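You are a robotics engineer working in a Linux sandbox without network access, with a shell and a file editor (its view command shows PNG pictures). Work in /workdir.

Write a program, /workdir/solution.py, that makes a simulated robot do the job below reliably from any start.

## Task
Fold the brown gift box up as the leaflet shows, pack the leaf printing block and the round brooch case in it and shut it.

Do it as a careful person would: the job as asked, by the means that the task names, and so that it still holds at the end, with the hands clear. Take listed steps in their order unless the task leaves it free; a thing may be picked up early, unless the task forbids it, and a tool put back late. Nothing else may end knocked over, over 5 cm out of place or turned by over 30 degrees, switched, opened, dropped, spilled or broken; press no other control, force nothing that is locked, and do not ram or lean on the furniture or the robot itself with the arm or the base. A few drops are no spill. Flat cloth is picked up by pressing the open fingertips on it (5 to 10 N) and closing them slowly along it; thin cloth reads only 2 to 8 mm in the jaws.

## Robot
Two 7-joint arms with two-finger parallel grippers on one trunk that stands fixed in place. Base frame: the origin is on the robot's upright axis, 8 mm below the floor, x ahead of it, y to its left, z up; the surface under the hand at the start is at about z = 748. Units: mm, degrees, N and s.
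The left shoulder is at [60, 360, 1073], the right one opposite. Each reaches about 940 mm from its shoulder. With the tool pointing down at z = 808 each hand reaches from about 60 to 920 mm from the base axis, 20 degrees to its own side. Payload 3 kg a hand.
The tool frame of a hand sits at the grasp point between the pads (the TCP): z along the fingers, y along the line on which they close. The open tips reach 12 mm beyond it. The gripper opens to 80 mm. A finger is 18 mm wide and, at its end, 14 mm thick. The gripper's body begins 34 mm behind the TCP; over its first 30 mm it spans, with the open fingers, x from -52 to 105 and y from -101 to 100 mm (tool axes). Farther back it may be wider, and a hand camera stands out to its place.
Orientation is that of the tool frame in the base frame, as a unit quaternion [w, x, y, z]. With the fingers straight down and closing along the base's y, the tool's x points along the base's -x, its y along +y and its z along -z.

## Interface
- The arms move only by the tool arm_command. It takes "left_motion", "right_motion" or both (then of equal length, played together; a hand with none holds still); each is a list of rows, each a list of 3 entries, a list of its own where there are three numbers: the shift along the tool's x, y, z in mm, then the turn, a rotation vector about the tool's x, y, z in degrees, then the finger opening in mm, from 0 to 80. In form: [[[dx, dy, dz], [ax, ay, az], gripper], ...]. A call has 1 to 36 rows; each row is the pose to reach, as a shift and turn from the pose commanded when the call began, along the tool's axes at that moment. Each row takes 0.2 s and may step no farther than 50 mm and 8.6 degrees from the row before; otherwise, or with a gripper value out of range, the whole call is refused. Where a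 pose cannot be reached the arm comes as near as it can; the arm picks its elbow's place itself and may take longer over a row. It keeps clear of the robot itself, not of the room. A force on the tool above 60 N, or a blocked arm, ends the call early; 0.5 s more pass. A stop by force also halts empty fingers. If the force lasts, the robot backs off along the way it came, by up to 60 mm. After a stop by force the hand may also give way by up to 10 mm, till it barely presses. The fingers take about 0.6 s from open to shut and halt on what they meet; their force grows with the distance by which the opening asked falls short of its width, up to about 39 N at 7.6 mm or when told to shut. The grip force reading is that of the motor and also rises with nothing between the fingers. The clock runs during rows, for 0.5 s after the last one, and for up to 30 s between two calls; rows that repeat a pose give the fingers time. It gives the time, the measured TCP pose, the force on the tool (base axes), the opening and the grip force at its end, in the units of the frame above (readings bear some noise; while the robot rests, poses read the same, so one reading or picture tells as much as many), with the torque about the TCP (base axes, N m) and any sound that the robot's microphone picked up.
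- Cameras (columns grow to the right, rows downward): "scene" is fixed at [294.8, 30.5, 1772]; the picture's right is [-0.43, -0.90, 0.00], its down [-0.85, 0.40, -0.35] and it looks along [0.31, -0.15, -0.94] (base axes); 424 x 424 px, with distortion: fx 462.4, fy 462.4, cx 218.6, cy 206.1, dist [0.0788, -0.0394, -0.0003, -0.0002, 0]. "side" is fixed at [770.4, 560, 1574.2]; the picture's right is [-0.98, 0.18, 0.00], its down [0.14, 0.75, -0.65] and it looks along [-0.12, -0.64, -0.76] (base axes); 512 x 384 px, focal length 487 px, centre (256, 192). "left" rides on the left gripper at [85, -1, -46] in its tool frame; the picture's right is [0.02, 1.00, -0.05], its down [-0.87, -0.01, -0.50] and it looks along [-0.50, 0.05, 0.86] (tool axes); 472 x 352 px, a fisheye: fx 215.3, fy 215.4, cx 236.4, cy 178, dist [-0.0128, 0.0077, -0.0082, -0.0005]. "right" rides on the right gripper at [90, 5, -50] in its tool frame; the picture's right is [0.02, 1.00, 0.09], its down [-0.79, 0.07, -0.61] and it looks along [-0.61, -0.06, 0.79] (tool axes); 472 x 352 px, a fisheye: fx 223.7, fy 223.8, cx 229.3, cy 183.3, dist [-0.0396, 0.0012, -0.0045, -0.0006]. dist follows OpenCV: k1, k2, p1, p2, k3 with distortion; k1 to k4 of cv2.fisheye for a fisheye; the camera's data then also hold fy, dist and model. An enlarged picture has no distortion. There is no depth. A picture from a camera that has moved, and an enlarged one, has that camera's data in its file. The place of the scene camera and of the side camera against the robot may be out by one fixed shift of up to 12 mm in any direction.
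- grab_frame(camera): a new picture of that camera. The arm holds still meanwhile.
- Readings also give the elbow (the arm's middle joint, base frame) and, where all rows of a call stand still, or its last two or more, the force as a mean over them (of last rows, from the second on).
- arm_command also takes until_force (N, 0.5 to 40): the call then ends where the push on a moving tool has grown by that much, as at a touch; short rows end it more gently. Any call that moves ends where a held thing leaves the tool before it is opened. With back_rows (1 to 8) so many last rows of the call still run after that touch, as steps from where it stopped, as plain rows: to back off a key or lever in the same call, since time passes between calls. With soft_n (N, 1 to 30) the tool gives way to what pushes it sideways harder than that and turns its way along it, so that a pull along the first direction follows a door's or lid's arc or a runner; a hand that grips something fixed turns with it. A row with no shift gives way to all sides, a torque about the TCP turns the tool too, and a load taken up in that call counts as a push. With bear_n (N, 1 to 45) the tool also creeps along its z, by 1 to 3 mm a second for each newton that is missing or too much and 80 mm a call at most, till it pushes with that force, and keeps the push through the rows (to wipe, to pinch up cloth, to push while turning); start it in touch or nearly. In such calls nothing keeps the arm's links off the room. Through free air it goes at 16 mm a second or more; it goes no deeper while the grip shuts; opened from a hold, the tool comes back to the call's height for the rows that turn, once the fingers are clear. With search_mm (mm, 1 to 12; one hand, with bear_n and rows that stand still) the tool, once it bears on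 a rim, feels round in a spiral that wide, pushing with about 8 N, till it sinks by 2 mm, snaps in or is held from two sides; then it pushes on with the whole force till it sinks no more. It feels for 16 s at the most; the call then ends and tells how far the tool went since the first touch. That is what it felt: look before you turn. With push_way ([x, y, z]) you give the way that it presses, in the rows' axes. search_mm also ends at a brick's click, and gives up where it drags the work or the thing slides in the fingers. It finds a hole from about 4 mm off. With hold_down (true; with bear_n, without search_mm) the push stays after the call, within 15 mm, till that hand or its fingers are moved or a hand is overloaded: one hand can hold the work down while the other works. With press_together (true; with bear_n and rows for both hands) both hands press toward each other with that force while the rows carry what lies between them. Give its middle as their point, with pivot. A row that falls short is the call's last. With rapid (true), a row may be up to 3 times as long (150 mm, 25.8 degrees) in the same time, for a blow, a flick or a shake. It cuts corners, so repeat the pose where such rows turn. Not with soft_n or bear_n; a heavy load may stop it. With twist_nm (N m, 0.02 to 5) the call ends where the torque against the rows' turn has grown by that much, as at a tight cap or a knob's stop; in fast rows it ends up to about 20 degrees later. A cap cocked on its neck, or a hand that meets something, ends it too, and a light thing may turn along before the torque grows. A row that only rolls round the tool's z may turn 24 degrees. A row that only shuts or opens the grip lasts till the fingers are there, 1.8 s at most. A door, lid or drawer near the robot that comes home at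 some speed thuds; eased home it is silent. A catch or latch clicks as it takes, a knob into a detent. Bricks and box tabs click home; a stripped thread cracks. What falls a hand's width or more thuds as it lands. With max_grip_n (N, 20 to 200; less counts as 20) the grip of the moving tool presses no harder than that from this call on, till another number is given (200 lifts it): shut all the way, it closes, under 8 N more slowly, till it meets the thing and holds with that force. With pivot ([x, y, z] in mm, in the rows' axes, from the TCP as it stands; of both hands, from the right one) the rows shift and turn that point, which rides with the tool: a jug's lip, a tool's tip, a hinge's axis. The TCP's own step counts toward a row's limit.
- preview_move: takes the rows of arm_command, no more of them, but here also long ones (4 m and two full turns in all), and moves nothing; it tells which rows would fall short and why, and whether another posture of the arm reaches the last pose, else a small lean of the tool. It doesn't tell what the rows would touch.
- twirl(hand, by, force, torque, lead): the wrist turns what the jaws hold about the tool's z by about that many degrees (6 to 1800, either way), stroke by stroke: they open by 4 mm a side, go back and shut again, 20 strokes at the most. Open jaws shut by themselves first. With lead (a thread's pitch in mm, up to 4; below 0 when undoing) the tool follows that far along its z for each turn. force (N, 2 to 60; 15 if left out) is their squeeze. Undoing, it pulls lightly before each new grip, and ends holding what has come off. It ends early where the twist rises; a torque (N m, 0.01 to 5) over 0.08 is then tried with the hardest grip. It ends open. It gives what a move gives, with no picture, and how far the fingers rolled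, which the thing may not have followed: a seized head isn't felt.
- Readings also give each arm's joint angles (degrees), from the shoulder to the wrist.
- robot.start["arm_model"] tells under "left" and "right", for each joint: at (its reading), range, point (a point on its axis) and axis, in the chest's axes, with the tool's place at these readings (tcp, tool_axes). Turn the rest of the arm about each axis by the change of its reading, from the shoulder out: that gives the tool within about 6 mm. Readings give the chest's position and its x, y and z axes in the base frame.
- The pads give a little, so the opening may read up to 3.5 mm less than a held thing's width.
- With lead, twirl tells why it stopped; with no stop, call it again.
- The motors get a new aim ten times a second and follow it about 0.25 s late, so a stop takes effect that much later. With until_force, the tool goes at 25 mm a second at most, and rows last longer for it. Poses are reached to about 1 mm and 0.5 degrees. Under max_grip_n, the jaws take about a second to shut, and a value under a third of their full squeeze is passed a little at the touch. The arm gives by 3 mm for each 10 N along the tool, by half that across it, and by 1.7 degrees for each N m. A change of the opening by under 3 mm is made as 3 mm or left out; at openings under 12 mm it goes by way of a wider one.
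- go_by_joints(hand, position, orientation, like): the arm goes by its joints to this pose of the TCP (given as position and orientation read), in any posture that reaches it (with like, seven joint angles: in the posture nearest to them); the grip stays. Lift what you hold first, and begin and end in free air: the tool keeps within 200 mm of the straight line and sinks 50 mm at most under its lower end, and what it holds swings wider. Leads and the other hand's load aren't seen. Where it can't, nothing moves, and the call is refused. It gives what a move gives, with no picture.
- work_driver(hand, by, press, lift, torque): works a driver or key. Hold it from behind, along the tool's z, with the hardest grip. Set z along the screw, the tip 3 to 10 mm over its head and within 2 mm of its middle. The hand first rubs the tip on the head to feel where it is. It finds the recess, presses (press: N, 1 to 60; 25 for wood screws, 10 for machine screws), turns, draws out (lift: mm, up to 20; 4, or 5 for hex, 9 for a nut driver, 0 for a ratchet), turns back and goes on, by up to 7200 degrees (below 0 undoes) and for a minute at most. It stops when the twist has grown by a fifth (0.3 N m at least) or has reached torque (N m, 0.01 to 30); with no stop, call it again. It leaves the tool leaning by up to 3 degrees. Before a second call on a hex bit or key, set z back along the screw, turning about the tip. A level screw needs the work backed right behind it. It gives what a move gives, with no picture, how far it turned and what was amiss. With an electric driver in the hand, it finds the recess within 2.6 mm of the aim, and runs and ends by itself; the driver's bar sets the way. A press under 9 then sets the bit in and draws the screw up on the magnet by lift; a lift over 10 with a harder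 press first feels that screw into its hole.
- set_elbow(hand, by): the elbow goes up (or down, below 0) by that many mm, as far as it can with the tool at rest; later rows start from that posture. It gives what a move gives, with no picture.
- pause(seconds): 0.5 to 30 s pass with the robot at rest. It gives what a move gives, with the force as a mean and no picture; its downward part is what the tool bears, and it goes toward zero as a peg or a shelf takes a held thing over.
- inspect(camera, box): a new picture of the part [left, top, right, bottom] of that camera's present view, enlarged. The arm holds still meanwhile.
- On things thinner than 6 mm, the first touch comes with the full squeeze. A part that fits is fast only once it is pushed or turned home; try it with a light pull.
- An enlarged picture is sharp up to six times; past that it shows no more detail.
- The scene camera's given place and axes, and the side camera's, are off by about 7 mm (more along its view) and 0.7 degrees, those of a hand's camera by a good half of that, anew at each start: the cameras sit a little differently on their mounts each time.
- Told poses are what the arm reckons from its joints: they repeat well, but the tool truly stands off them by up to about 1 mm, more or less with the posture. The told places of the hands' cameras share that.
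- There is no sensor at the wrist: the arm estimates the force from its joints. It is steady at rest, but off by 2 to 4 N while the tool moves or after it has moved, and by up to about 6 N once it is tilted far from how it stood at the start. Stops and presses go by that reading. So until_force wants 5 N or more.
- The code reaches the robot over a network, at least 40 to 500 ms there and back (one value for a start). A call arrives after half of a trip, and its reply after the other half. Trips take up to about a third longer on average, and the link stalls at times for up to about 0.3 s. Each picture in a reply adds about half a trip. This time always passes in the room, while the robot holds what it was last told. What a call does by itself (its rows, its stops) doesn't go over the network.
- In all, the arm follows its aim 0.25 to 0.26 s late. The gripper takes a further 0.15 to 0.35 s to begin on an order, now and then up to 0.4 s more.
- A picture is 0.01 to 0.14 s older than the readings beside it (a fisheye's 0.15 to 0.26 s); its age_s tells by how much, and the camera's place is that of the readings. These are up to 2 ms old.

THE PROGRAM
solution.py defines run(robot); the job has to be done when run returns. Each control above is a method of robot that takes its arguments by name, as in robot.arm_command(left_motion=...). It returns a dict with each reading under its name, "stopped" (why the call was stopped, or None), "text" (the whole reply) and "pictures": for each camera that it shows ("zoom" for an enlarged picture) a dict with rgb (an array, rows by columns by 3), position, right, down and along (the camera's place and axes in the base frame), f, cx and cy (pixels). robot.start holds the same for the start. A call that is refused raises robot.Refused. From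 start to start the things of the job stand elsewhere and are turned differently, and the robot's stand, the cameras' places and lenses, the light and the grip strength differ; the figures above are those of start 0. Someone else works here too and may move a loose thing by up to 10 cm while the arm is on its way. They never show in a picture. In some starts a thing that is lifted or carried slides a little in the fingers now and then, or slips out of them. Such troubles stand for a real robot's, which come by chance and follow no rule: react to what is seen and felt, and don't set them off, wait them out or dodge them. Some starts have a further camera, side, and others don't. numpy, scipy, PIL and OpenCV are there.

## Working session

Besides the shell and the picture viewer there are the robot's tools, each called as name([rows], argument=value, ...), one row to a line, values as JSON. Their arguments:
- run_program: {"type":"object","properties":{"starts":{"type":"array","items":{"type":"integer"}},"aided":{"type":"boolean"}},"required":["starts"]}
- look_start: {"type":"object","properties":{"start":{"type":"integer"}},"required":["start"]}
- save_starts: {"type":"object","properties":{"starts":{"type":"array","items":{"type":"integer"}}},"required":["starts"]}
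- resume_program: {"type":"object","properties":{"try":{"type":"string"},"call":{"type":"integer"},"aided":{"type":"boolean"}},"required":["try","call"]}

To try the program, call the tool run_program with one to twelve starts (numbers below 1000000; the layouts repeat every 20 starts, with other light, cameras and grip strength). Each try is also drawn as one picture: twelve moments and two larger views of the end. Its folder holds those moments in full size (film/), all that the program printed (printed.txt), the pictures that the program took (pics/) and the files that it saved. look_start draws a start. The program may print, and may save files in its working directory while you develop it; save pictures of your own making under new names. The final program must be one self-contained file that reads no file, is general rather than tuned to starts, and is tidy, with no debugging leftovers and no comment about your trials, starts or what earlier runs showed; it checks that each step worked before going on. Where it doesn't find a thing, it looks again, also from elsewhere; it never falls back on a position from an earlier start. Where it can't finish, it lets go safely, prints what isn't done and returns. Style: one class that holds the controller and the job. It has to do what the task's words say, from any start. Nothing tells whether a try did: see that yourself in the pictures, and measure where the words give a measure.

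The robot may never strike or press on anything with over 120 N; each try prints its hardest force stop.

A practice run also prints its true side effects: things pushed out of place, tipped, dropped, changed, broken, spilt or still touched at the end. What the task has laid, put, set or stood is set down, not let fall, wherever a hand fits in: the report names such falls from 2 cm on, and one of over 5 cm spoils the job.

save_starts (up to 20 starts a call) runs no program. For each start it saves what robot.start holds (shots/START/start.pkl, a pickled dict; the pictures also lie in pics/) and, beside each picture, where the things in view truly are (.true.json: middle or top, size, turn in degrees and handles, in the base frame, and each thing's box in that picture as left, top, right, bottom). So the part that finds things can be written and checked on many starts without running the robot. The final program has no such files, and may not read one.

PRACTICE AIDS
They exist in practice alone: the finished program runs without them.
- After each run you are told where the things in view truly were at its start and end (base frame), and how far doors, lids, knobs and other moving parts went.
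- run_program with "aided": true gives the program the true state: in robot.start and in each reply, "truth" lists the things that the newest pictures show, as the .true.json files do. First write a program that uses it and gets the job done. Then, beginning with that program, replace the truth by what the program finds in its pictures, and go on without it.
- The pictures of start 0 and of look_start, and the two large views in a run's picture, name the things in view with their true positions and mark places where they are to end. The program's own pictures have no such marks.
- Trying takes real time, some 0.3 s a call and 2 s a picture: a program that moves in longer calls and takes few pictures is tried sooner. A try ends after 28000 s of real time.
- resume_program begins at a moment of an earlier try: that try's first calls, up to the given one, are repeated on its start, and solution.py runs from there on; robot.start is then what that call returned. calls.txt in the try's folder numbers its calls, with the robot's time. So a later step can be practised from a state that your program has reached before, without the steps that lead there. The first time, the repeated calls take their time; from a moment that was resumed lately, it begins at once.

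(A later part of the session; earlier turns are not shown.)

```bash
cd /workdir && grep -h 'REP' runs/036*/log.txt | cut -d' ' -f4- | cut -c1-420
```

```text
every row is in reach 
min thin15 0 ['ok'] 
min thin15 30 ['lim28.0'] 
min thin15 70 ['lim48.0'] 
min thin15 110 ['lim55.0'] 
min thin15 200 ['lim25.0'] 
min thin15 260 ['ok'] 
min vert 0 ['ok'] 
min vert 30 ['ok'] 
min vert 70 ['lim54.0'] 
min vert 110 ['lim59.0'] 
min vert 200 ['lim36.0'] 
min vert 260 ['ok'] 
min vert0 0 ['lim12.0'] 
min vert0 30 ['ok'] 
min vert0 70 ['lim54.0'] 
min vert0 110 ['lim59.0'] 
min vert0 200 ['lim36.0'] 
min vert0 260 ['self5.0'] 
sep 425 -320 15 15 ['ARM38.0', 'ARM39.0', 'ARM16.0'] 
sep 425 -320 20 20 ['ARM11.0', 'ARM8.0', 'ok'] 
sep 425 -320 10 20 ['ARM70.0', 'ARM47.0', 'ARM9.0'] 
sep 430 -130 15 15 ['ok', 'ARM20.0', 'ARM108.0'] 
sep 430 -130 20 20 ['ok', 'ok', 'ARM50.0'] 
sep 430 -130 10 20 ['ARM30.0', 'ARM36.0', 'ARM9.0'] 
sep 620 -240 15 15 ['ARM26.0', 'ARM46.0', 'ARM11.0'] 
sep 620 -240 20 20 ['ok', 'ARM29.0', 'ok'] 
sep 620 -240 10 20 ['ARM47.0', 'ARM42.0', 'ARM12.0'] 
sep 520 -200 15 15 ['ok', 'ARM20.0', 'ARM10.0'] 
sep 520 -200 20 20 ['ok', 'ARM23.0', 'ok'] 
sep 520 -200 10 20 ['ARM48.0', 'ARM42.0', 'ok'] 
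```

```bash
cd /workdir && ls && ls dev dev/src && wc -l dev/src/*.py
```

```text
__pycache__
dev
pics
runs
shots
solution.py
start0
v
dev:
cam.py
dbg.py
e1.py
e10.py
e11.py
e2.py
e3.py
e4.py
e5.py
e6.py
e7.py
e8.py
e9.py
job.py
job_v1.py
last.sh
lg.sh
lib.py
m1.py
m2.py
m3.py
m4.py
m5.py
mk.sh
mk2.sh
mont.py
off.py
per.py
src
t1.py
t2.py
t3.py
t4.py
t5.py
v1.py
v2.py
v3.py

dev/src:
a_head.py
b_move.py
c_see.py
d_plan.py
e_fold.py
f_pack.py
  124 dev/src/a_head.py
  121 dev/src/b_move.py
  200 dev/src/c_see.py
  153 dev/src/d_plan.py
  297 dev/src/e_fold.py
   35 dev/src/f_pack.py
  930 total
```

```bash
cd /workdir && cat dev/src/a_head.py dev/src/b_move.py
```

```text
"""Fold a mailer-style gift box from its flat blank, pack two things in it and shut it.

Places are given in the box frame: its origin lies on the table under the middle of the box's floor,
y points to the front wall, z up. Lengths are in mm, angles in degrees.
"""
import itertools
import re

import cv2
import numpy as np
from scipy import ndimage
from scipy.optimize import least_squares
from scipy.spatial.transform import Rotation

X, Y, Z = np.eye(3)
DOWN = np.diag([-1., 1., -1.])
HANDS = {'left': 1, 'right': -1}    # the sign of y on each hand's own side
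TIP = 12.3                          # from the TCP to the fingertips
BROWN = .10                         # warmth from which a pixel counts as card or wood
SET_TIME = 14                       # seconds that a fold is held, so that the crease takes it
WALLS = {'side': (76.5, 49.5), 'wing': (72, 41.2)}    # x of the crease, width of the panel


def vec(*parts):
    return np.array(parts, float)


def sin(angle):
    return np.sin(np.radians(angle))


def cos(angle):
    return np.cos(np.radians(angle))


def heading(way):
    return np.degrees(np.arctan2(way[1], way[0]))


def wrap(angle):
    return (angle + 180) % 360 - 180


def unit(v):
    return v / (np.linalg.norm(v, axis=-1, keepdims=True) + 1e-9)


def rot(axis, angle=1.):
    return Rotation.from_rotvec(np.asarray(axis, float) * angle, degrees=True).as_matrix()


def turn_between(first, second):
    return Rotation.from_matrix(first.T @ second).as_rotvec(degrees=True)


def tool(yaw=0., lean_x=0., lean_y=0.):
    """Fingers down, rolled by yaw, with the wrist leaning toward +x and +y."""
    return rot(Y, lean_x) @ rot(X, -lean_y) @ rot(Z, yaw) @ DOWN


def placed(pose, points):
    """Box-frame points in the base frame, for a box at pose = (x, y, z, yaw)."""
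    return np.asarray(points, float) @ rot(Z, pose[3]).T + pose[:3]


def blank_panels():
    """The blank's pattern: for each panel its parent, a point on its crease, the crease's axis and its outline."""
    def whole(*half):
        return list(half) + [(-x, y) for x, y in half[::-1]]

    def mirrored(sx, sy, *points):
        return [(sx * x, sy * y) for x, y in points]

    panels = {
        'floor': (None, (0, 0), X, whole((76.5, -81.5), (76.5, 81.5))),
        'front': ('floor', (0, 81.5), X, whole((78, 81.5), (78, 130.5))),
        'top': ('front', (0, 130.5), X, whole((74, 130.5), (74, 137.5))),
        'inner': ('top', (0, 137.5), X, whole((74, 137.5), (71.3, 186))),
        'back': ('floor', (0, -81.5), -X, whole((75.5, -81.5), (75.5, -130.5))),
        'lid': ('back', (0, -130.5), -X, whole((73, -130.5), (73, -283.7))),
        'flap': ('lid', (0, -283.7), -X, whole((67.5, -283.7), (55.8, -324.2))),
    }
    for s in (1, -1):
        panels['tab', s] = ('inner', (0, 186), X, mirrored(s, 1, (24, 186), (59, 186), (58, 188.8), (25, 188.8)))
        panels['side', s] = ('floor', (s * 76.5, 0), -s * Y,
                             mirrored(s, 1, (76.5, -78.3), (126, -78.3), (126, 78.3), (76.5, 78.3)))
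        panels['wing', s] = ('lid', (s * 72, 0), -s * Y, mirrored(
            s, -1, (113.2, 181.5), (113.2, 261.2), (72, 277.4), (72, 134.5), (85, 140.3), (97, 152.7)))
        for e, end in ((1, 139.5), (-1, 134.4)):
            panels['ear', s, e] = (('side', s), (0, e * 78.3), e * X, mirrored(
                s, e, (79, 78.3), (124.2, 78.3), (124.2, end - 21), (114.3, end), (79, end)))
    return panels


PANELS = blank_panels()


def shape(folds):
    """Each panel's corners (at mid thickness) and normal in the box frame, with the creases bent as in folds."""
    frames = {None: (np.eye(3), vec(0, 0, 1.5))}
    panels = {}
    for name, (parent, crease, axis, outline) in PANELS.items():
        turn, shift = frames[parent]
        if folds.get(name):
            bent = turn @ rot(axis, folds[name])
            turn, shift = bent, shift + (turn - bent) @ vec(*crease, 0)
        frames[name] = turn, shift
        panels[name] = np.array(outline) @ turn[:, :2].T + shift, turn[:, 2]
    return panels


class GiftBoxJob:
    def __init__(self, robot):
        self.robot = robot
        self.reading = robot.start
        self.aim = {hand: (*self.measured(hand), min(80., robot.start[hand + '_width'])) for hand in HANDS}
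        self.lens = {hand: self.study_lens(hand) for hand in HANDS}
        self.mount_error = {hand: np.zeros(6) for hand in HANDS}
        self.white = {}
        self.box = vec(0, 0, 740, 0)    # x, y, table height, yaw
        self.folds = {}
        self.kept = .59                 # the share of a fold that the card keeps
        self.clicks = 0

    # ---------------------------------------------------------------- moving

    def measured(self, hand):
        w, x, y, z = self.reading[hand + '_orientation']
        return vec(*self.reading[hand + '_position']), Rotation.from_quat([x, y, z, w]).as_matrix()

    def force(self, hand):
        """The force on a hand in the box's axes."""
        return vec(*self.reading[hand + '_wrist_force']) @ rot(Z, self.box[3])

    def spot(self, hand, part=(0, 0, TIP)):
        """Where a point of the hand is in the box frame."""
        position, turn = self.measured(hand)
        return (position + turn @ part - self.box[:3]) @ rot(Z, self.box[3])

    def key(self, place, turn, opening, part=(0, 0, TIP)):
        """The hand pose that puts the tool-frame point `part` on a place in the box frame."""
        return placed(self.box, vec(*place) - turn @ part), rot(Z, self.box[3]) @ turn, opening

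    def take(self, reply):
        self.reading = reply
        self.clicks += sum(line.count('click') for line in reply['text'].splitlines() if 'heard' in line)

    def wait(self, seconds):
        self.take(self.robot.pause(seconds=seconds))

    def rows(self, hand, keys, step=30., swing=6.):
        """Poses from the present aim through the keys, at most step mm and swing degrees apart."""
        position, turn, _ = self.aim[hand]
        rows = []
        for goal, goal_turn, opening in keys:
            change = turn_between(turn, goal_turn)
            count = int(np.ceil(max(1, np.linalg.norm(goal - position) / step, np.linalg.norm(change) / swing)))
            rows += [(position + (goal - position) * t, turn @ rot(change, t), opening)
                     for t in np.arange(1, count + 1) / count]
            position, turn = goal, goal_turn
        return rows

    def play(self, paths, may_stop=False, **options):
        """Run rows for one hand or both. Returns why they stopped early, if that was allowed."""
        while any(paths.values()):
            motions = {}
            for hand, rows in paths.items():
                position, turn, _ = self.aim[hand]
                motions[hand + '_motion'] = [
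                    [((p - position) @ turn).round(3).tolist(), turn_between(turn, r).round(3).tolist(), float(opening)]
                    for p, r, opening in rows[:36]]
            self.take(self.robot.arm_command(**motions, **options))
            self.aim.update({hand: rows[:36][-1] for hand, rows in paths.items()})
            stopped = self.reading['stopped'] or next(filter(None, map(self.fell_short, paths)), None)
            if not stopped:
                paths = {hand: rows[36:] for hand, rows in paths.items()}
                continue
            wanted = self.aim
            self.aim = {hand: (*self.measured(hand), wanted[hand][2]) for hand in HANDS}
            if may_stop:
                return stopped
            if 'held thing left' not in stopped:
                raise RuntimeError(stopped)
            # Card that slides between the fingers stops both arms: take up their aims again and go on.
            done = int(re.search(r'row (\d+)', stopped).group(1))
            length = len(next(iter(paths.values())))
            paths = {hand: paths.get(hand, [wanted[hand]] * length) for hand in HANDS}
            paths = {hand: self.rows(hand, [rows[done - 1]], 40, 8) + rows[done:] for hand, rows in paths.items()}
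            length = max(map(len, paths.values()))
            paths = {hand: rows[:1] * (length - len(rows)) + rows for hand, rows in paths.items()}
        return None

    def fell_short(self, hand):
        (position, turn), (goal, goal_turn, _) = self.measured(hand), self.aim[hand]
        if np.linalg.norm(goal - position) > 30 or np.linalg.norm(turn_between(turn, goal_turn)) > 6:
            return f'the {hand} arm cannot reach its place'
        return None

    def move(self, hand, keys, step=30., swing=6., **options):
        return self.play({hand: self.rows(hand, keys, step, swing)}, **options)

    def touch(self, hand, key, force=6):
        """Go slowly toward a pose till the hand meets something; tells whether it did."""
        return bool(self.move(hand, [key], 4, may_stop=True, until_force=force))

    def shifted(self, hand, shift):
        """The present aim, moved along the box's axes."""
        position, turn, opening = self.aim[hand]
        return position + rot(Z, self.box[3]) @ shift, turn, opening

    def grip(self, hand, opening, **options):
        self.move(hand, [(*self.aim[hand][:2], opening)] * 3, **options)

    @staticmethod
    def easy_roll(hand, position):
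        """The roll at which the wrist's last joint is in the middle of its range."""
        return heading(position[:2] - (60, 360 * HANDS[hand])) - 45 * HANDS[hand]

    def route(self, hand, key, height=110.):
        """Rows that rise, cross over and come down on a pose, rolling the way that the wrist allows."""
        def raised(pose):
            position, turn, _ = pose
            lean = unit(np.cross(-Z, turn[:, 2])) * np.degrees(np.arccos(min(1, -turn[2, 2])))
            middle = self.easy_roll(hand, position)
            roll = middle + wrap(heading((rot(lean).T @ turn @ DOWN)[:, 0]) - middle)
            return vec(*position[:2], max(position[2], self.box[2] + height), *lean, roll)

        start, goal = raised(self.aim[hand]), raised(key)
        count = int(np.ceil(max(1, np.linalg.norm((goal - start)[:3]) / 44, np.linalg.norm((goal - start)[3:]) / 8)))
        keys = [(start[:3], *self.aim[hand][1:])]
        keys += [(at[:3], rot(at[3:6]) @ tool(at[6]), key[2]) for at in np.linspace(start, goal, count + 1)[1:]]
        return self.rows(hand, keys + [(key[0] + Z * min(8, goal[2] - key[0][2]), *key[1:]), key], 45, 8.5)

    def travel(self, hand, key, height=110., **options):
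        return self.play({hand: self.route(hand, key, height)}, **options)

    def travel_both(self, keys, height=110.):
        paths = {hand: self.route(hand, key, height) for hand, key in keys.items()}
        length = max(map(len, paths.values()))
        self.play({hand: rows + rows[-1:] * (length - len(rows)) for hand, rows in paths.items()})

    def park(self, hand):
        own = HANDS[hand]
        self.travel(hand, self.key((0, own * 330, 150), tool(-90 * own, 0, 15 * own), self.aim[hand][2]))
```

```bash
cd /workdir && cat dev/src/c_see.py dev/src/d_plan.py
```

```text
    # ---------------------------------------------------------------- seeing

    def study_lens(self, hand):
        """Each pixel's ray in the camera's axes, and which pixels look past the hand itself."""
        camera = self.robot.start['pictures'][hand]
        position, turn = self.measured(hand)
        rows, columns = np.indices(camera['rgb'].shape[:2])
        flat = np.dstack([(columns - camera['cx']) / camera['f'], (rows - camera['cy']) / camera['fy']])
        angles = np.linspace(0, 1.3, 400)
        angle = np.interp(np.linalg.norm(flat, axis=2), self.distorted(camera, angles), angles)[..., None]
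        rays = np.dstack([unit(flat) * np.sin(angle), np.cos(angle)])
        way = rays @ np.array([camera['right'], camera['down'], camera['along']]) @ turn
        mount = (camera['position'] - position) @ turn
        clear = (way[..., 0] * (TIP - mount[2]) > way[..., 2] * (15 - mount[0])) & (np.linalg.norm(flat, axis=2) < 1)
        return {'rays': rays.astype('f4'), 'clear': ndimage.binary_erosion(clear, iterations=3), 'mount': mount}

    @staticmethod
    def distorted(camera, angle):
        return angle * np.polyval([*camera['dist'][::-1], 1], np.minimum(angle, 1.3) ** 2)

    def lookout(self, hand, place, roll=0., lean=15.):
        """The hand pose that holds its camera at a place in the box frame."""
        return self.key(place, rot(Z, roll) @ tool(0, lean), 80, self.lens[hand]['mount'])

    def photograph(self, hand):
        self.wait(.5)
        return self.develop(hand, self.robot.grab_frame(camera=hand)['pictures'][hand])

    def develop(self, hand, picture):
        """Add to a picture how much warmer than the grey table each pixel is."""
        rgb = cv2.GaussianBlur(picture['rgb'].astype('f4'), (0, 0), .7) + 1
        clear = self.lens[hand]['clear']
        if hand not in self.white:
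            lit = rgb[clear & (rgb[..., 2] > np.percentile(rgb[..., 2][clear], 60))]
            self.white[hand] = np.median(lit / lit[:, 1:2], axis=0)
        rgb /= self.white[hand]
        warmth = (rgb[..., 0] - rgb[..., 2]) / (rgb[..., 0] + rgb[..., 2] + 10)
        return dict(picture, hand=hand, colour=np.where(clear[..., None], rgb, np.nan), warmth=np.where(clear, warmth, np.nan))

    def camera_pose(self, view, error=None):
        error = self.mount_error[view['hand']] if error is None else error
        axes = np.array([view['right'], view['down'], view['along']]).T
        return view['position'] + axes @ error[:3], axes @ rot(error[3:])

    def sample(self, view, layer, points):
        """What a layer of the picture shows at a grid of base-frame points; NaN where it cannot see them."""
        eye, axes = self.camera_pose(view)
        way = (points - eye) @ axes
        angle = np.arctan2(np.hypot(way[..., 0], way[..., 1]), way[..., 2])
        pixels = unit(way[..., :2]) * self.distorted(view, angle)[..., None] * (view['f'], view['fy']) + (view['cx'], view['cy'])
        return cv2.remap(view[layer], pixels.astype('f4'), None, cv2.INTER_LINEAR, borderValue=(np.nan,) * 3)

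    def table_grid(self, cell, height=0.):
        x, y = np.meshgrid(np.arange(100, 1100, cell), np.arange(-900, 600, cell), indexing='ij')
        return np.dstack([x, y, np.full(x.shape, self.box[2] + height)])

    @staticmethod
    def silhouette(eye, folds):
        """The panels as a camera at eye (box frame) sees them against the table: (corners, their shadows)."""
        for corners, normal in shape(folds).values():
            corners = np.vstack([corners, corners + 1.5 * normal * np.sign((eye - corners[0]) @ normal)])
            shadows = (eye + (corners - eye) * eye[2] / np.maximum(eye[2] - corners[:, 2:], 20))[:, :2]
            hull = cv2.convexHull(shadows.astype('f4'), returnPoints=False)[:, 0]
            yield corners[hull], shadows[hull]

    def search_box(self, view):
        """Find the box anywhere in a picture by sliding and turning its silhouette over the table."""
        grid = self.table_grid(6)
        brown = np.nan_to_num(np.clip((self.sample(view, 'warmth', grid) - BROWN) * 20, -1, 1))
        brown = np.pad(brown, 60)
        pattern = np.zeros((121, 121), 'f4')
        for _, shadows in self.silhouette(vec(0, -70, view['position'][2] - self.box[2]), self.folds):
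            cv2.fillConvexPoly(pattern, np.round(shadows[:, ::-1] / 6 + 60).astype('i4'), 1)
        pattern = 3 * pattern - 2 * cv2.dilate(pattern, np.ones((7, 7)))
        best = -np.inf
        for yaw in range(-180, 180, 3):
            turned = cv2.warpAffine(pattern, cv2.getRotationMatrix2D((60, 60), yaw, 1), (121, 121))
            _, score, _, (column, row) = cv2.minMaxLoc(cv2.matchTemplate(brown, turned, cv2.TM_CCORR))
            if score > best:
                best, self.box = score, vec(*grid[row, column], yaw)

    def guess_folds(self, view, creases):
        """Set each named crease to the angle at which the silhouette best covers the brown in the picture."""
        x, y = np.mgrid[-250:250, -450:300]
        warmth = self.sample(view, 'warmth', placed(self.box, np.dstack([x, y, 0 * x])))
        brown = np.nan_to_num(np.clip((warmth - BROWN) * 20, -1, 1))
        eye = (self.camera_pose(view)[0] - self.box[:3]) @ rot(Z, self.box[3])

        def cover(name, angle):
            covered = np.zeros(x.shape, 'u1')
            for _, shadows in self.silhouette(eye, {**self.folds, name: angle}):
                cv2.fillConvexPoly(covered, np.round(shadows[:, ::-1] + (450, 250)).astype('i4'), 1)
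            return (brown * covered).sum() - 2 * abs(angle - self.folds.get(name, 0))

        for crease in creases:
            self.folds = {**self.folds, crease: max(range(0, 121, 5), key=lambda angle: cover(crease, angle))}

    def match_edges(self, view, reach):
        """Pair points of the expected silhouette with card-to-table edges within reach of them."""
        eye, axes = self.camera_pose(view)
        local_eye = (eye - self.box[:3]) @ rot(Z, self.box[3])
        covered = np.zeros((1400, 1400), 'u1')
        names, points, ways, shadows_at, normals = [], [], [], [], []
        for index, (corners, shadows) in enumerate(self.silhouette(local_eye, self.folds)):
            cv2.fillConvexPoly(covered, np.round((shadows[:, ::-1] + 700) * 16).astype('i4'), 1, shift=4)
            for k in range(len(corners)):
                run = shadows[k] - shadows[k - 1]
                length = np.linalg.norm(run)
                for t in np.linspace(3, length - 3, int(length / 4)) / length if length > 9 else ():
                    names.append(index)
                    points.append(corners[k - 1] + t * (corners[k] - corners[k - 1]))
                    ways.append(corners[k] - corners[k - 1])
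                    shadows_at.append(shadows[k - 1] + t * run)
                    normals.append(vec(run[1], -run[0]) / length)
        names, points, ways, shadows_at, normals = map(np.array, (names, points, ways, shadows_at, normals))
        outer = np.ones(len(names), bool)
        for distance in (2, 4, 7):
            outer &= covered[tuple(np.clip(np.round(shadows_at + distance * normals + 700), 0, 1399).astype(int).T)] == 0
        names, points, ways, shadows_at, normals = (a[outer] for a in (names, points, ways, shadows_at, normals))
        offsets = np.arange(-reach - 4, reach + 4.1, .5)
        lines = shadows_at[:, None] + offsets[:, None] * normals[:, None]
        lines = placed(self.box, np.dstack([lines, np.zeros(lines.shape[:2])]))
        profile = self.sample(view, 'warmth', lines)
        seen = ~np.isnan(profile).any(axis=1)
        profile = np.nan_to_num(profile)
        fall = -ndimage.gaussian_filter1d(profile, 2, axis=1, order=1, mode='nearest')
        each, peak = np.arange(len(fall)), fall[:, 8:-8].argmax(axis=1) + 8
        before, at, after = (fall[each, peak + k] for k in (-1, 0, 1))
        inside, outside = profile[each, peak - 8], profile[each, peak + 8]
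        found = seen & (at >= np.maximum(before, after)) & (inside - outside > .06) & (inside > BROWN) & (outside < BROWN)
        nudge = .5 * (after - before) / np.maximum(2 * at - before - after, 1e-9)
        edges = lines[each, peak] + nudge[:, None] * (lines[each, peak + 1] - lines[each, peak])
        return {'view': view, 'panel': names[found], 'point': points[found], 'way': ways[found],
                'ray': unit(edges[found] - eye) @ axes, 'expected': names[seen]}

    def fit(self, views, creases=(), reaches=(10, 4), calibrate=False, height_known=True):
        """Refine the box's pose, the named creases and, if asked, the cameras' mounts.

        Returns for each panel in sight the share of its silhouette that the pictures bear out.
        """
        hands = sorted({view['hand'] for view in views}) if calibrate else []
        prior = np.r_[self.box, [self.folds.get(name, 0) for name in creases], np.zeros(6 * len(hands))]
        spread = np.r_[20, 20, .05 if height_known else 20, 10, [20] * len(creases), ([3] * 3 + [.3] * 3) * len(hands)]

        def unpack(guess):
            errors = dict(zip(hands, guess[4 + len(creases):].reshape(-1, 6)))
            return guess[:4], {**self.folds, **dict(zip(creases, guess[4:]))}, {**self.mount_error, **errors}

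        def frames(folds):
            return np.array([np.c_[[c[1] - c[0], c[2] - c[0], normal, c[0]], (0, 0, 0, 1)] for c, normal in shape(folds).values()])

        def misses(guess):
            box, folds, errors = unpack(guess)
            bend = unbend @ frames(folds)
            result = []
            for match in matches:
                eye, axes = self.camera_pose(match['view'], errors[match['view']['hand']])
                own = bend[match['panel']]
                ends = [placed(box, np.einsum('ni,nij->nj', p, own[:, :3, :3]) + own[:, 3, :3]) - eye
                        for p in (match['point'], match['point'] + match['way'])]
                result.append(match['view']['f'] * (unit(np.cross(*ends)) @ axes * match['ray']).sum(axis=1))
            return np.concatenate(result)

        def softened(guess):
            miss = misses(guess)
            return np.r_[miss / np.hypot(1, miss * 6 / reach) ** .75, (guess - prior) / spread]

        guess = np.concatenate([prior[:4 + len(creases)], *(self.mount_error[hand] for hand in hands)])
        for reach in reaches:
            matches = [self.match_edges(view, reach) for view in views]
            unbend = np.linalg.inv(frames(self.folds))
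            guess = least_squares(softened, guess, x_scale=spread, max_nfev=25, ftol=1e-5).x
            self.box, self.folds, self.mount_error = unpack(guess)
        agreeing = np.concatenate([match['panel'] for match in matches])[np.abs(misses(guess)) < 1.3]
        expected = np.concatenate([match['expected'] for match in matches])
        shares = {name: np.sum(agreeing == index) / np.sum(expected == index)
                  for index, name in enumerate(PANELS) if np.sum(expected == index) > 5}
        return {**shares, 'all': len(agreeing) / max(len(expected), 60)}

    def find_goods(self, view, top=29):
        """The block (by its green leaf) and the case (by its blue lid) in a picture: {name: (middle, heading)}."""
        cell = 1.5
        grid = self.table_grid(cell, top)
        red, green, blue = np.moveaxis(self.sample(view, 'colour', grid), 2, 0)
        marks = {'block': ((2 * green - red - blue) / (red + green + blue + 15) > .065, 4, (40, 70), (15, 40)),
                 'case': (cv2.blur((blue - red) / (red + blue + 10), (3, 3)) > .04, 5, (42, 72), (42, 66))}
        found = {}
        for name, (mask, gap, lengths, widths) in marks.items():
            blobs, _ = ndimage.label(ndimage.binary_closing(mask & (self.inset(grid) > 0), iterations=gap))
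            sizes = np.bincount(blobs.ravel())[1:]
            for index in np.argsort(-sizes)[:np.sum(sizes > 150)]:
                points = grid[blobs == index + 1][:, :2]
                axes = np.linalg.svd(points - points.mean(axis=0), full_matrices=False)[2]
                low, high = np.percentile(points @ axes.T, (.5, 99.5), axis=0)
                length, width = high - low
                if lengths[0] < length < lengths[1] and widths[0] < width < widths[1]:
                    found[name] = vec(*(low + high) / 2 @ axes, self.box[2]), heading(axes[0])
                    break
        return found

    # ---------------------------------------------------------------- making room

    def map_table(self, views):
        """Find the table's near edge, and how far each place is from the other things that stand on it."""
        cell = 3
        grid = self.table_grid(cell)
        blank = np.zeros(grid.shape[:2], 'u1')
        for corners, _ in shape(self.folds).values():
            cv2.fillConvexPoly(blank, np.round((placed(self.box, corners) - grid[0, 0])[:, 1::-1] / cell).astype('i4'), 1)
        apart = ndimage.distance_transform_edt(blank == 0) * cell > 14
        rise, brown, marked, seen = (np.zeros(blank.shape) for _ in range(4))
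        for view in views:
            light = np.log(self.sample(view, 'colour', grid)[..., 1])
            table = np.nanmedian(light[apart & (ndimage.distance_transform_edt(blank == 0) * cell < 60)])
            beyond, before = np.roll(light, -3, axis=0), np.roll(light, 3, axis=0)
            step = np.roll(light, -1, axis=0) - np.roll(light, 1, axis=0)
            rise += np.where(apart & (beyond > table - .4) & (beyond > before + .1) & (step > 0), np.minimum(step, .4), 0)
            brown += ndimage.binary_opening((self.sample(view, 'warmth', grid) > BROWN * 1.3) & apart, iterations=2)
            marked += np.hypot(*np.gradient(light)) > .03
            seen += ~np.isnan(light)
        best = -1
        for angle in np.arange(-20, 20, .5):
            depth = (grid @ vec(cos(angle), sin(angle), 0)).ravel()
            votes = np.convolve(np.bincount((depth // cell + 200).astype(int), rise.ravel()), (1, 2, 1), 'same')
            if votes.max() > best:
                best, self.edge = votes.max(), (vec(cos(angle), sin(angle), 0), (votes.argmax() - 199.5) * cell)
        on_table = apart & (self.inset(grid) > 20) & (np.abs(grid[..., 1] + 100) < 550)
        things = (brown > 0) & on_table
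        things |= (marked > 0) & on_table & (ndimage.distance_transform_edt(~things) * cell < 60)
        things = ndimage.binary_opening(ndimage.binary_closing(things, iterations=8)) | (on_table & (seen == 0))
        distance = ndimage.distance_transform_edt(~things) - ndimage.distance_transform_edt(things)
        self.clearance = distance * cell, grid[0, 0], cell

    def room(self, points):
        """How far points are from the nearest thing on the table."""
        distance, corner, cell = self.clearance
        return ndimage.map_coordinates(distance, np.moveaxis((points - corner)[..., :2] / cell, -1, 0), order=1, mode='nearest')

    def inset(self, points):
        """How far points lie behind the table's near edge."""
        return points @ self.edge[0] - self.edge[1]

    def choose_spot(self, zone, support, reached):
        """The box pose at which the hands' zone is free, the support is on the table and the left hand can reach."""
        def both_sides(points):
            return np.array([(s * x, y, 0) for x, y in points for s in (1, -1)], float)

        zone = both_sides(np.concatenate([np.linspace(a, b, int(np.hypot(*np.subtract(a, b)) / 30) + 1, endpoint=False)
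                                          for a, b in zip(zone, zone[1:] + zone[:1])]))
        places = self.table_grid(6)[20:130, 70:170].reshape(-1, 1, 3)
        best = np.inf, None
        for yaw in range(-21, 22, 3):
            def at(points):
                return places + placed(vec(0, 0, 0, yaw), points)

            room = self.room(at(zone)).min(axis=1)
            inset = self.inset(at(both_sides(support))).min(axis=1)
            stretch = np.linalg.norm(at([(*reached, 0)])[:, 0, :2] - (60, 360), axis=1)
            cost = (np.logaddexp(0, -room / 8) * 40 + np.logaddexp(0, -inset / 8) * 20 + np.logaddexp(0, (stretch - 770) / 20) * 60
                    + (yaw / 4) ** 2 + np.linalg.norm(places[:, 0, :2] - (480, 0), axis=1) / 10)
            if cost.min() < best[0]:
                best = cost.min(), vec(*places[cost.argmin(), 0], yaw)
        return best[1]

    def plan_slide(self, goal, handle):
        """Poses on the way to the goal. Fingertips turn the blank only while it slides, so the way may be roundabout."""
        outline = np.concatenate([np.linspace(c, np.roll(c, 1, axis=0), 4).reshape(-1, 3) for c, _ in shape(self.folds).values()])
        start, end = placed(self.box, handle), placed(goal, handle)
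        swing = wrap(goal[3] - self.box[3])
        best = np.inf, None
        for aside in itertools.product(range(-120, 121, 20), range(-160, 161, 20), [0]):
            stops = np.array([start, (start + end) / 2 + aside, end])
            gone = np.r_[0, np.linalg.norm(np.diff(stops, axis=0), axis=1).cumsum()]
            poses = []
            for t in np.linspace(0, 1, 17)[1:]:
                yaw = self.box[3] + t * swing
                poses.append(vec(*[np.interp(t * gone[2], gone, line) for line in stops.T] - rot(Z, yaw) @ handle, yaw))
            room = self.room(np.array([placed(pose, outline) for pose in poses])).min(axis=1)
            inset = self.inset(np.array([placed(pose, handle) for pose in poses]))
            cost = (gone[2] + 3 * max(0, 2.5 * abs(swing) - gone[2])
                    + 3 * np.maximum(0, 20 - room).sum() + np.maximum(0, 100 - inset).sum())
            if cost < best[0]:
                best = cost, poses
        return best[1]

    def survey(self):
        """Look over the table with both hands, find the blank and map what stands around it."""
        views = []
        for x in (400, 640):
            self.travel_both({'left': self.lookout('left', (x, 200, 480), lean=10),
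                              'right': self.lookout('right', (x, -260, 480), lean=10)}, 340)
            views += [self.photograph(hand) for hand in HANDS]
        for view in views[1:]:
            self.search_box(view)
            if self.fit(views, reaches=(16, 8, 4), calibrate=True, height_known=False)['all'] > .5:
                self.map_table(views)
                return True
        self.box = vec(0, 0, 740, 0)
        return False

    def locate(self, hand, y, creases=(), height=280):
        """Look at the box from above its end at y, and update its pose and the named creases."""
        for rise in (0, 80, 160):
            self.travel(hand, self.lookout(hand, (0, y, height + rise), -90 * HANDS[hand], rise / 10 - 5))
            view, folds = self.photograph(hand), self.folds
            for lost in (False, True):
                if lost:
                    self.search_box(view)
                self.guess_folds(view, creases)
                if self.fit([view], creases, (12, 6, 4))['all'] > .55:
                    return
                self.folds = folds
        raise RuntimeError('the box is not to be seen as expected')

    def slide_blank(self, hand='right'):
        """Slide the flat blank, with two fingertips on its back wall, to where there is room to fold it."""
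        handle = vec(0, -106, 0)
        goal = self.choose_spot([(0, 290), (40, 290), (120, 230), (185, 190), (185, -190), (130, -300), (0, -335)],
                                [(138, -45)], (0, 65))

        def at(height):
            return self.key(handle + height * Z, tool(90), 80)

        for _ in range(5):
            self.travel(hand, at(30), 150)
            if not self.touch(hand, at(-25)):
                raise RuntimeError('the table is not where it seemed')
            self.box[2] += self.spot(hand)[2] - 3
            self.move(hand, [at(-1.5)], 3)
            self.box[2] = goal[2] = self.box[2] + self.spot(hand)[2] - 3
            keys = []
            for self.box in self.plan_slide(goal, handle):
                keys.append(at(-1.5))
            self.move(hand, keys, 6, 3, may_stop=True, bear_n=9)
            self.move(hand, [self.shifted(hand, 25 * Z)], 10)
            self.touch(hand, self.shifted(hand, -45 * Z))
            self.locate(hand, -250, height=330)
            if np.linalg.norm((self.box - goal)[:2]) < 10 and abs(wrap(self.box[3] - goal[3])) < 3:
                return
        raise RuntimeError('the blank does not slide to a free place')

    def calibrate_cameras(self):
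        """See the blank with each hand rolled three ways: that tells how the cameras really sit on the hands."""
        views = []
        for hand, own in (('right', -1), ('left', 1)):
            for y, height, roll in ((-20 + 40 * own, 300, 0), (-70 + 110 * own, 210, -90), (-20 + 40 * own, 300, -180)):
                self.travel(hand, self.lookout(hand, (0, y, height), roll * own))
                views.append(self.photograph(hand))
            if hand == 'right':
                self.park(hand)
        if self.fit(views, reaches=(10, 4, 4), calibrate=True)['all'] < .6:
            raise RuntimeError('the views of the blank do not agree')
```

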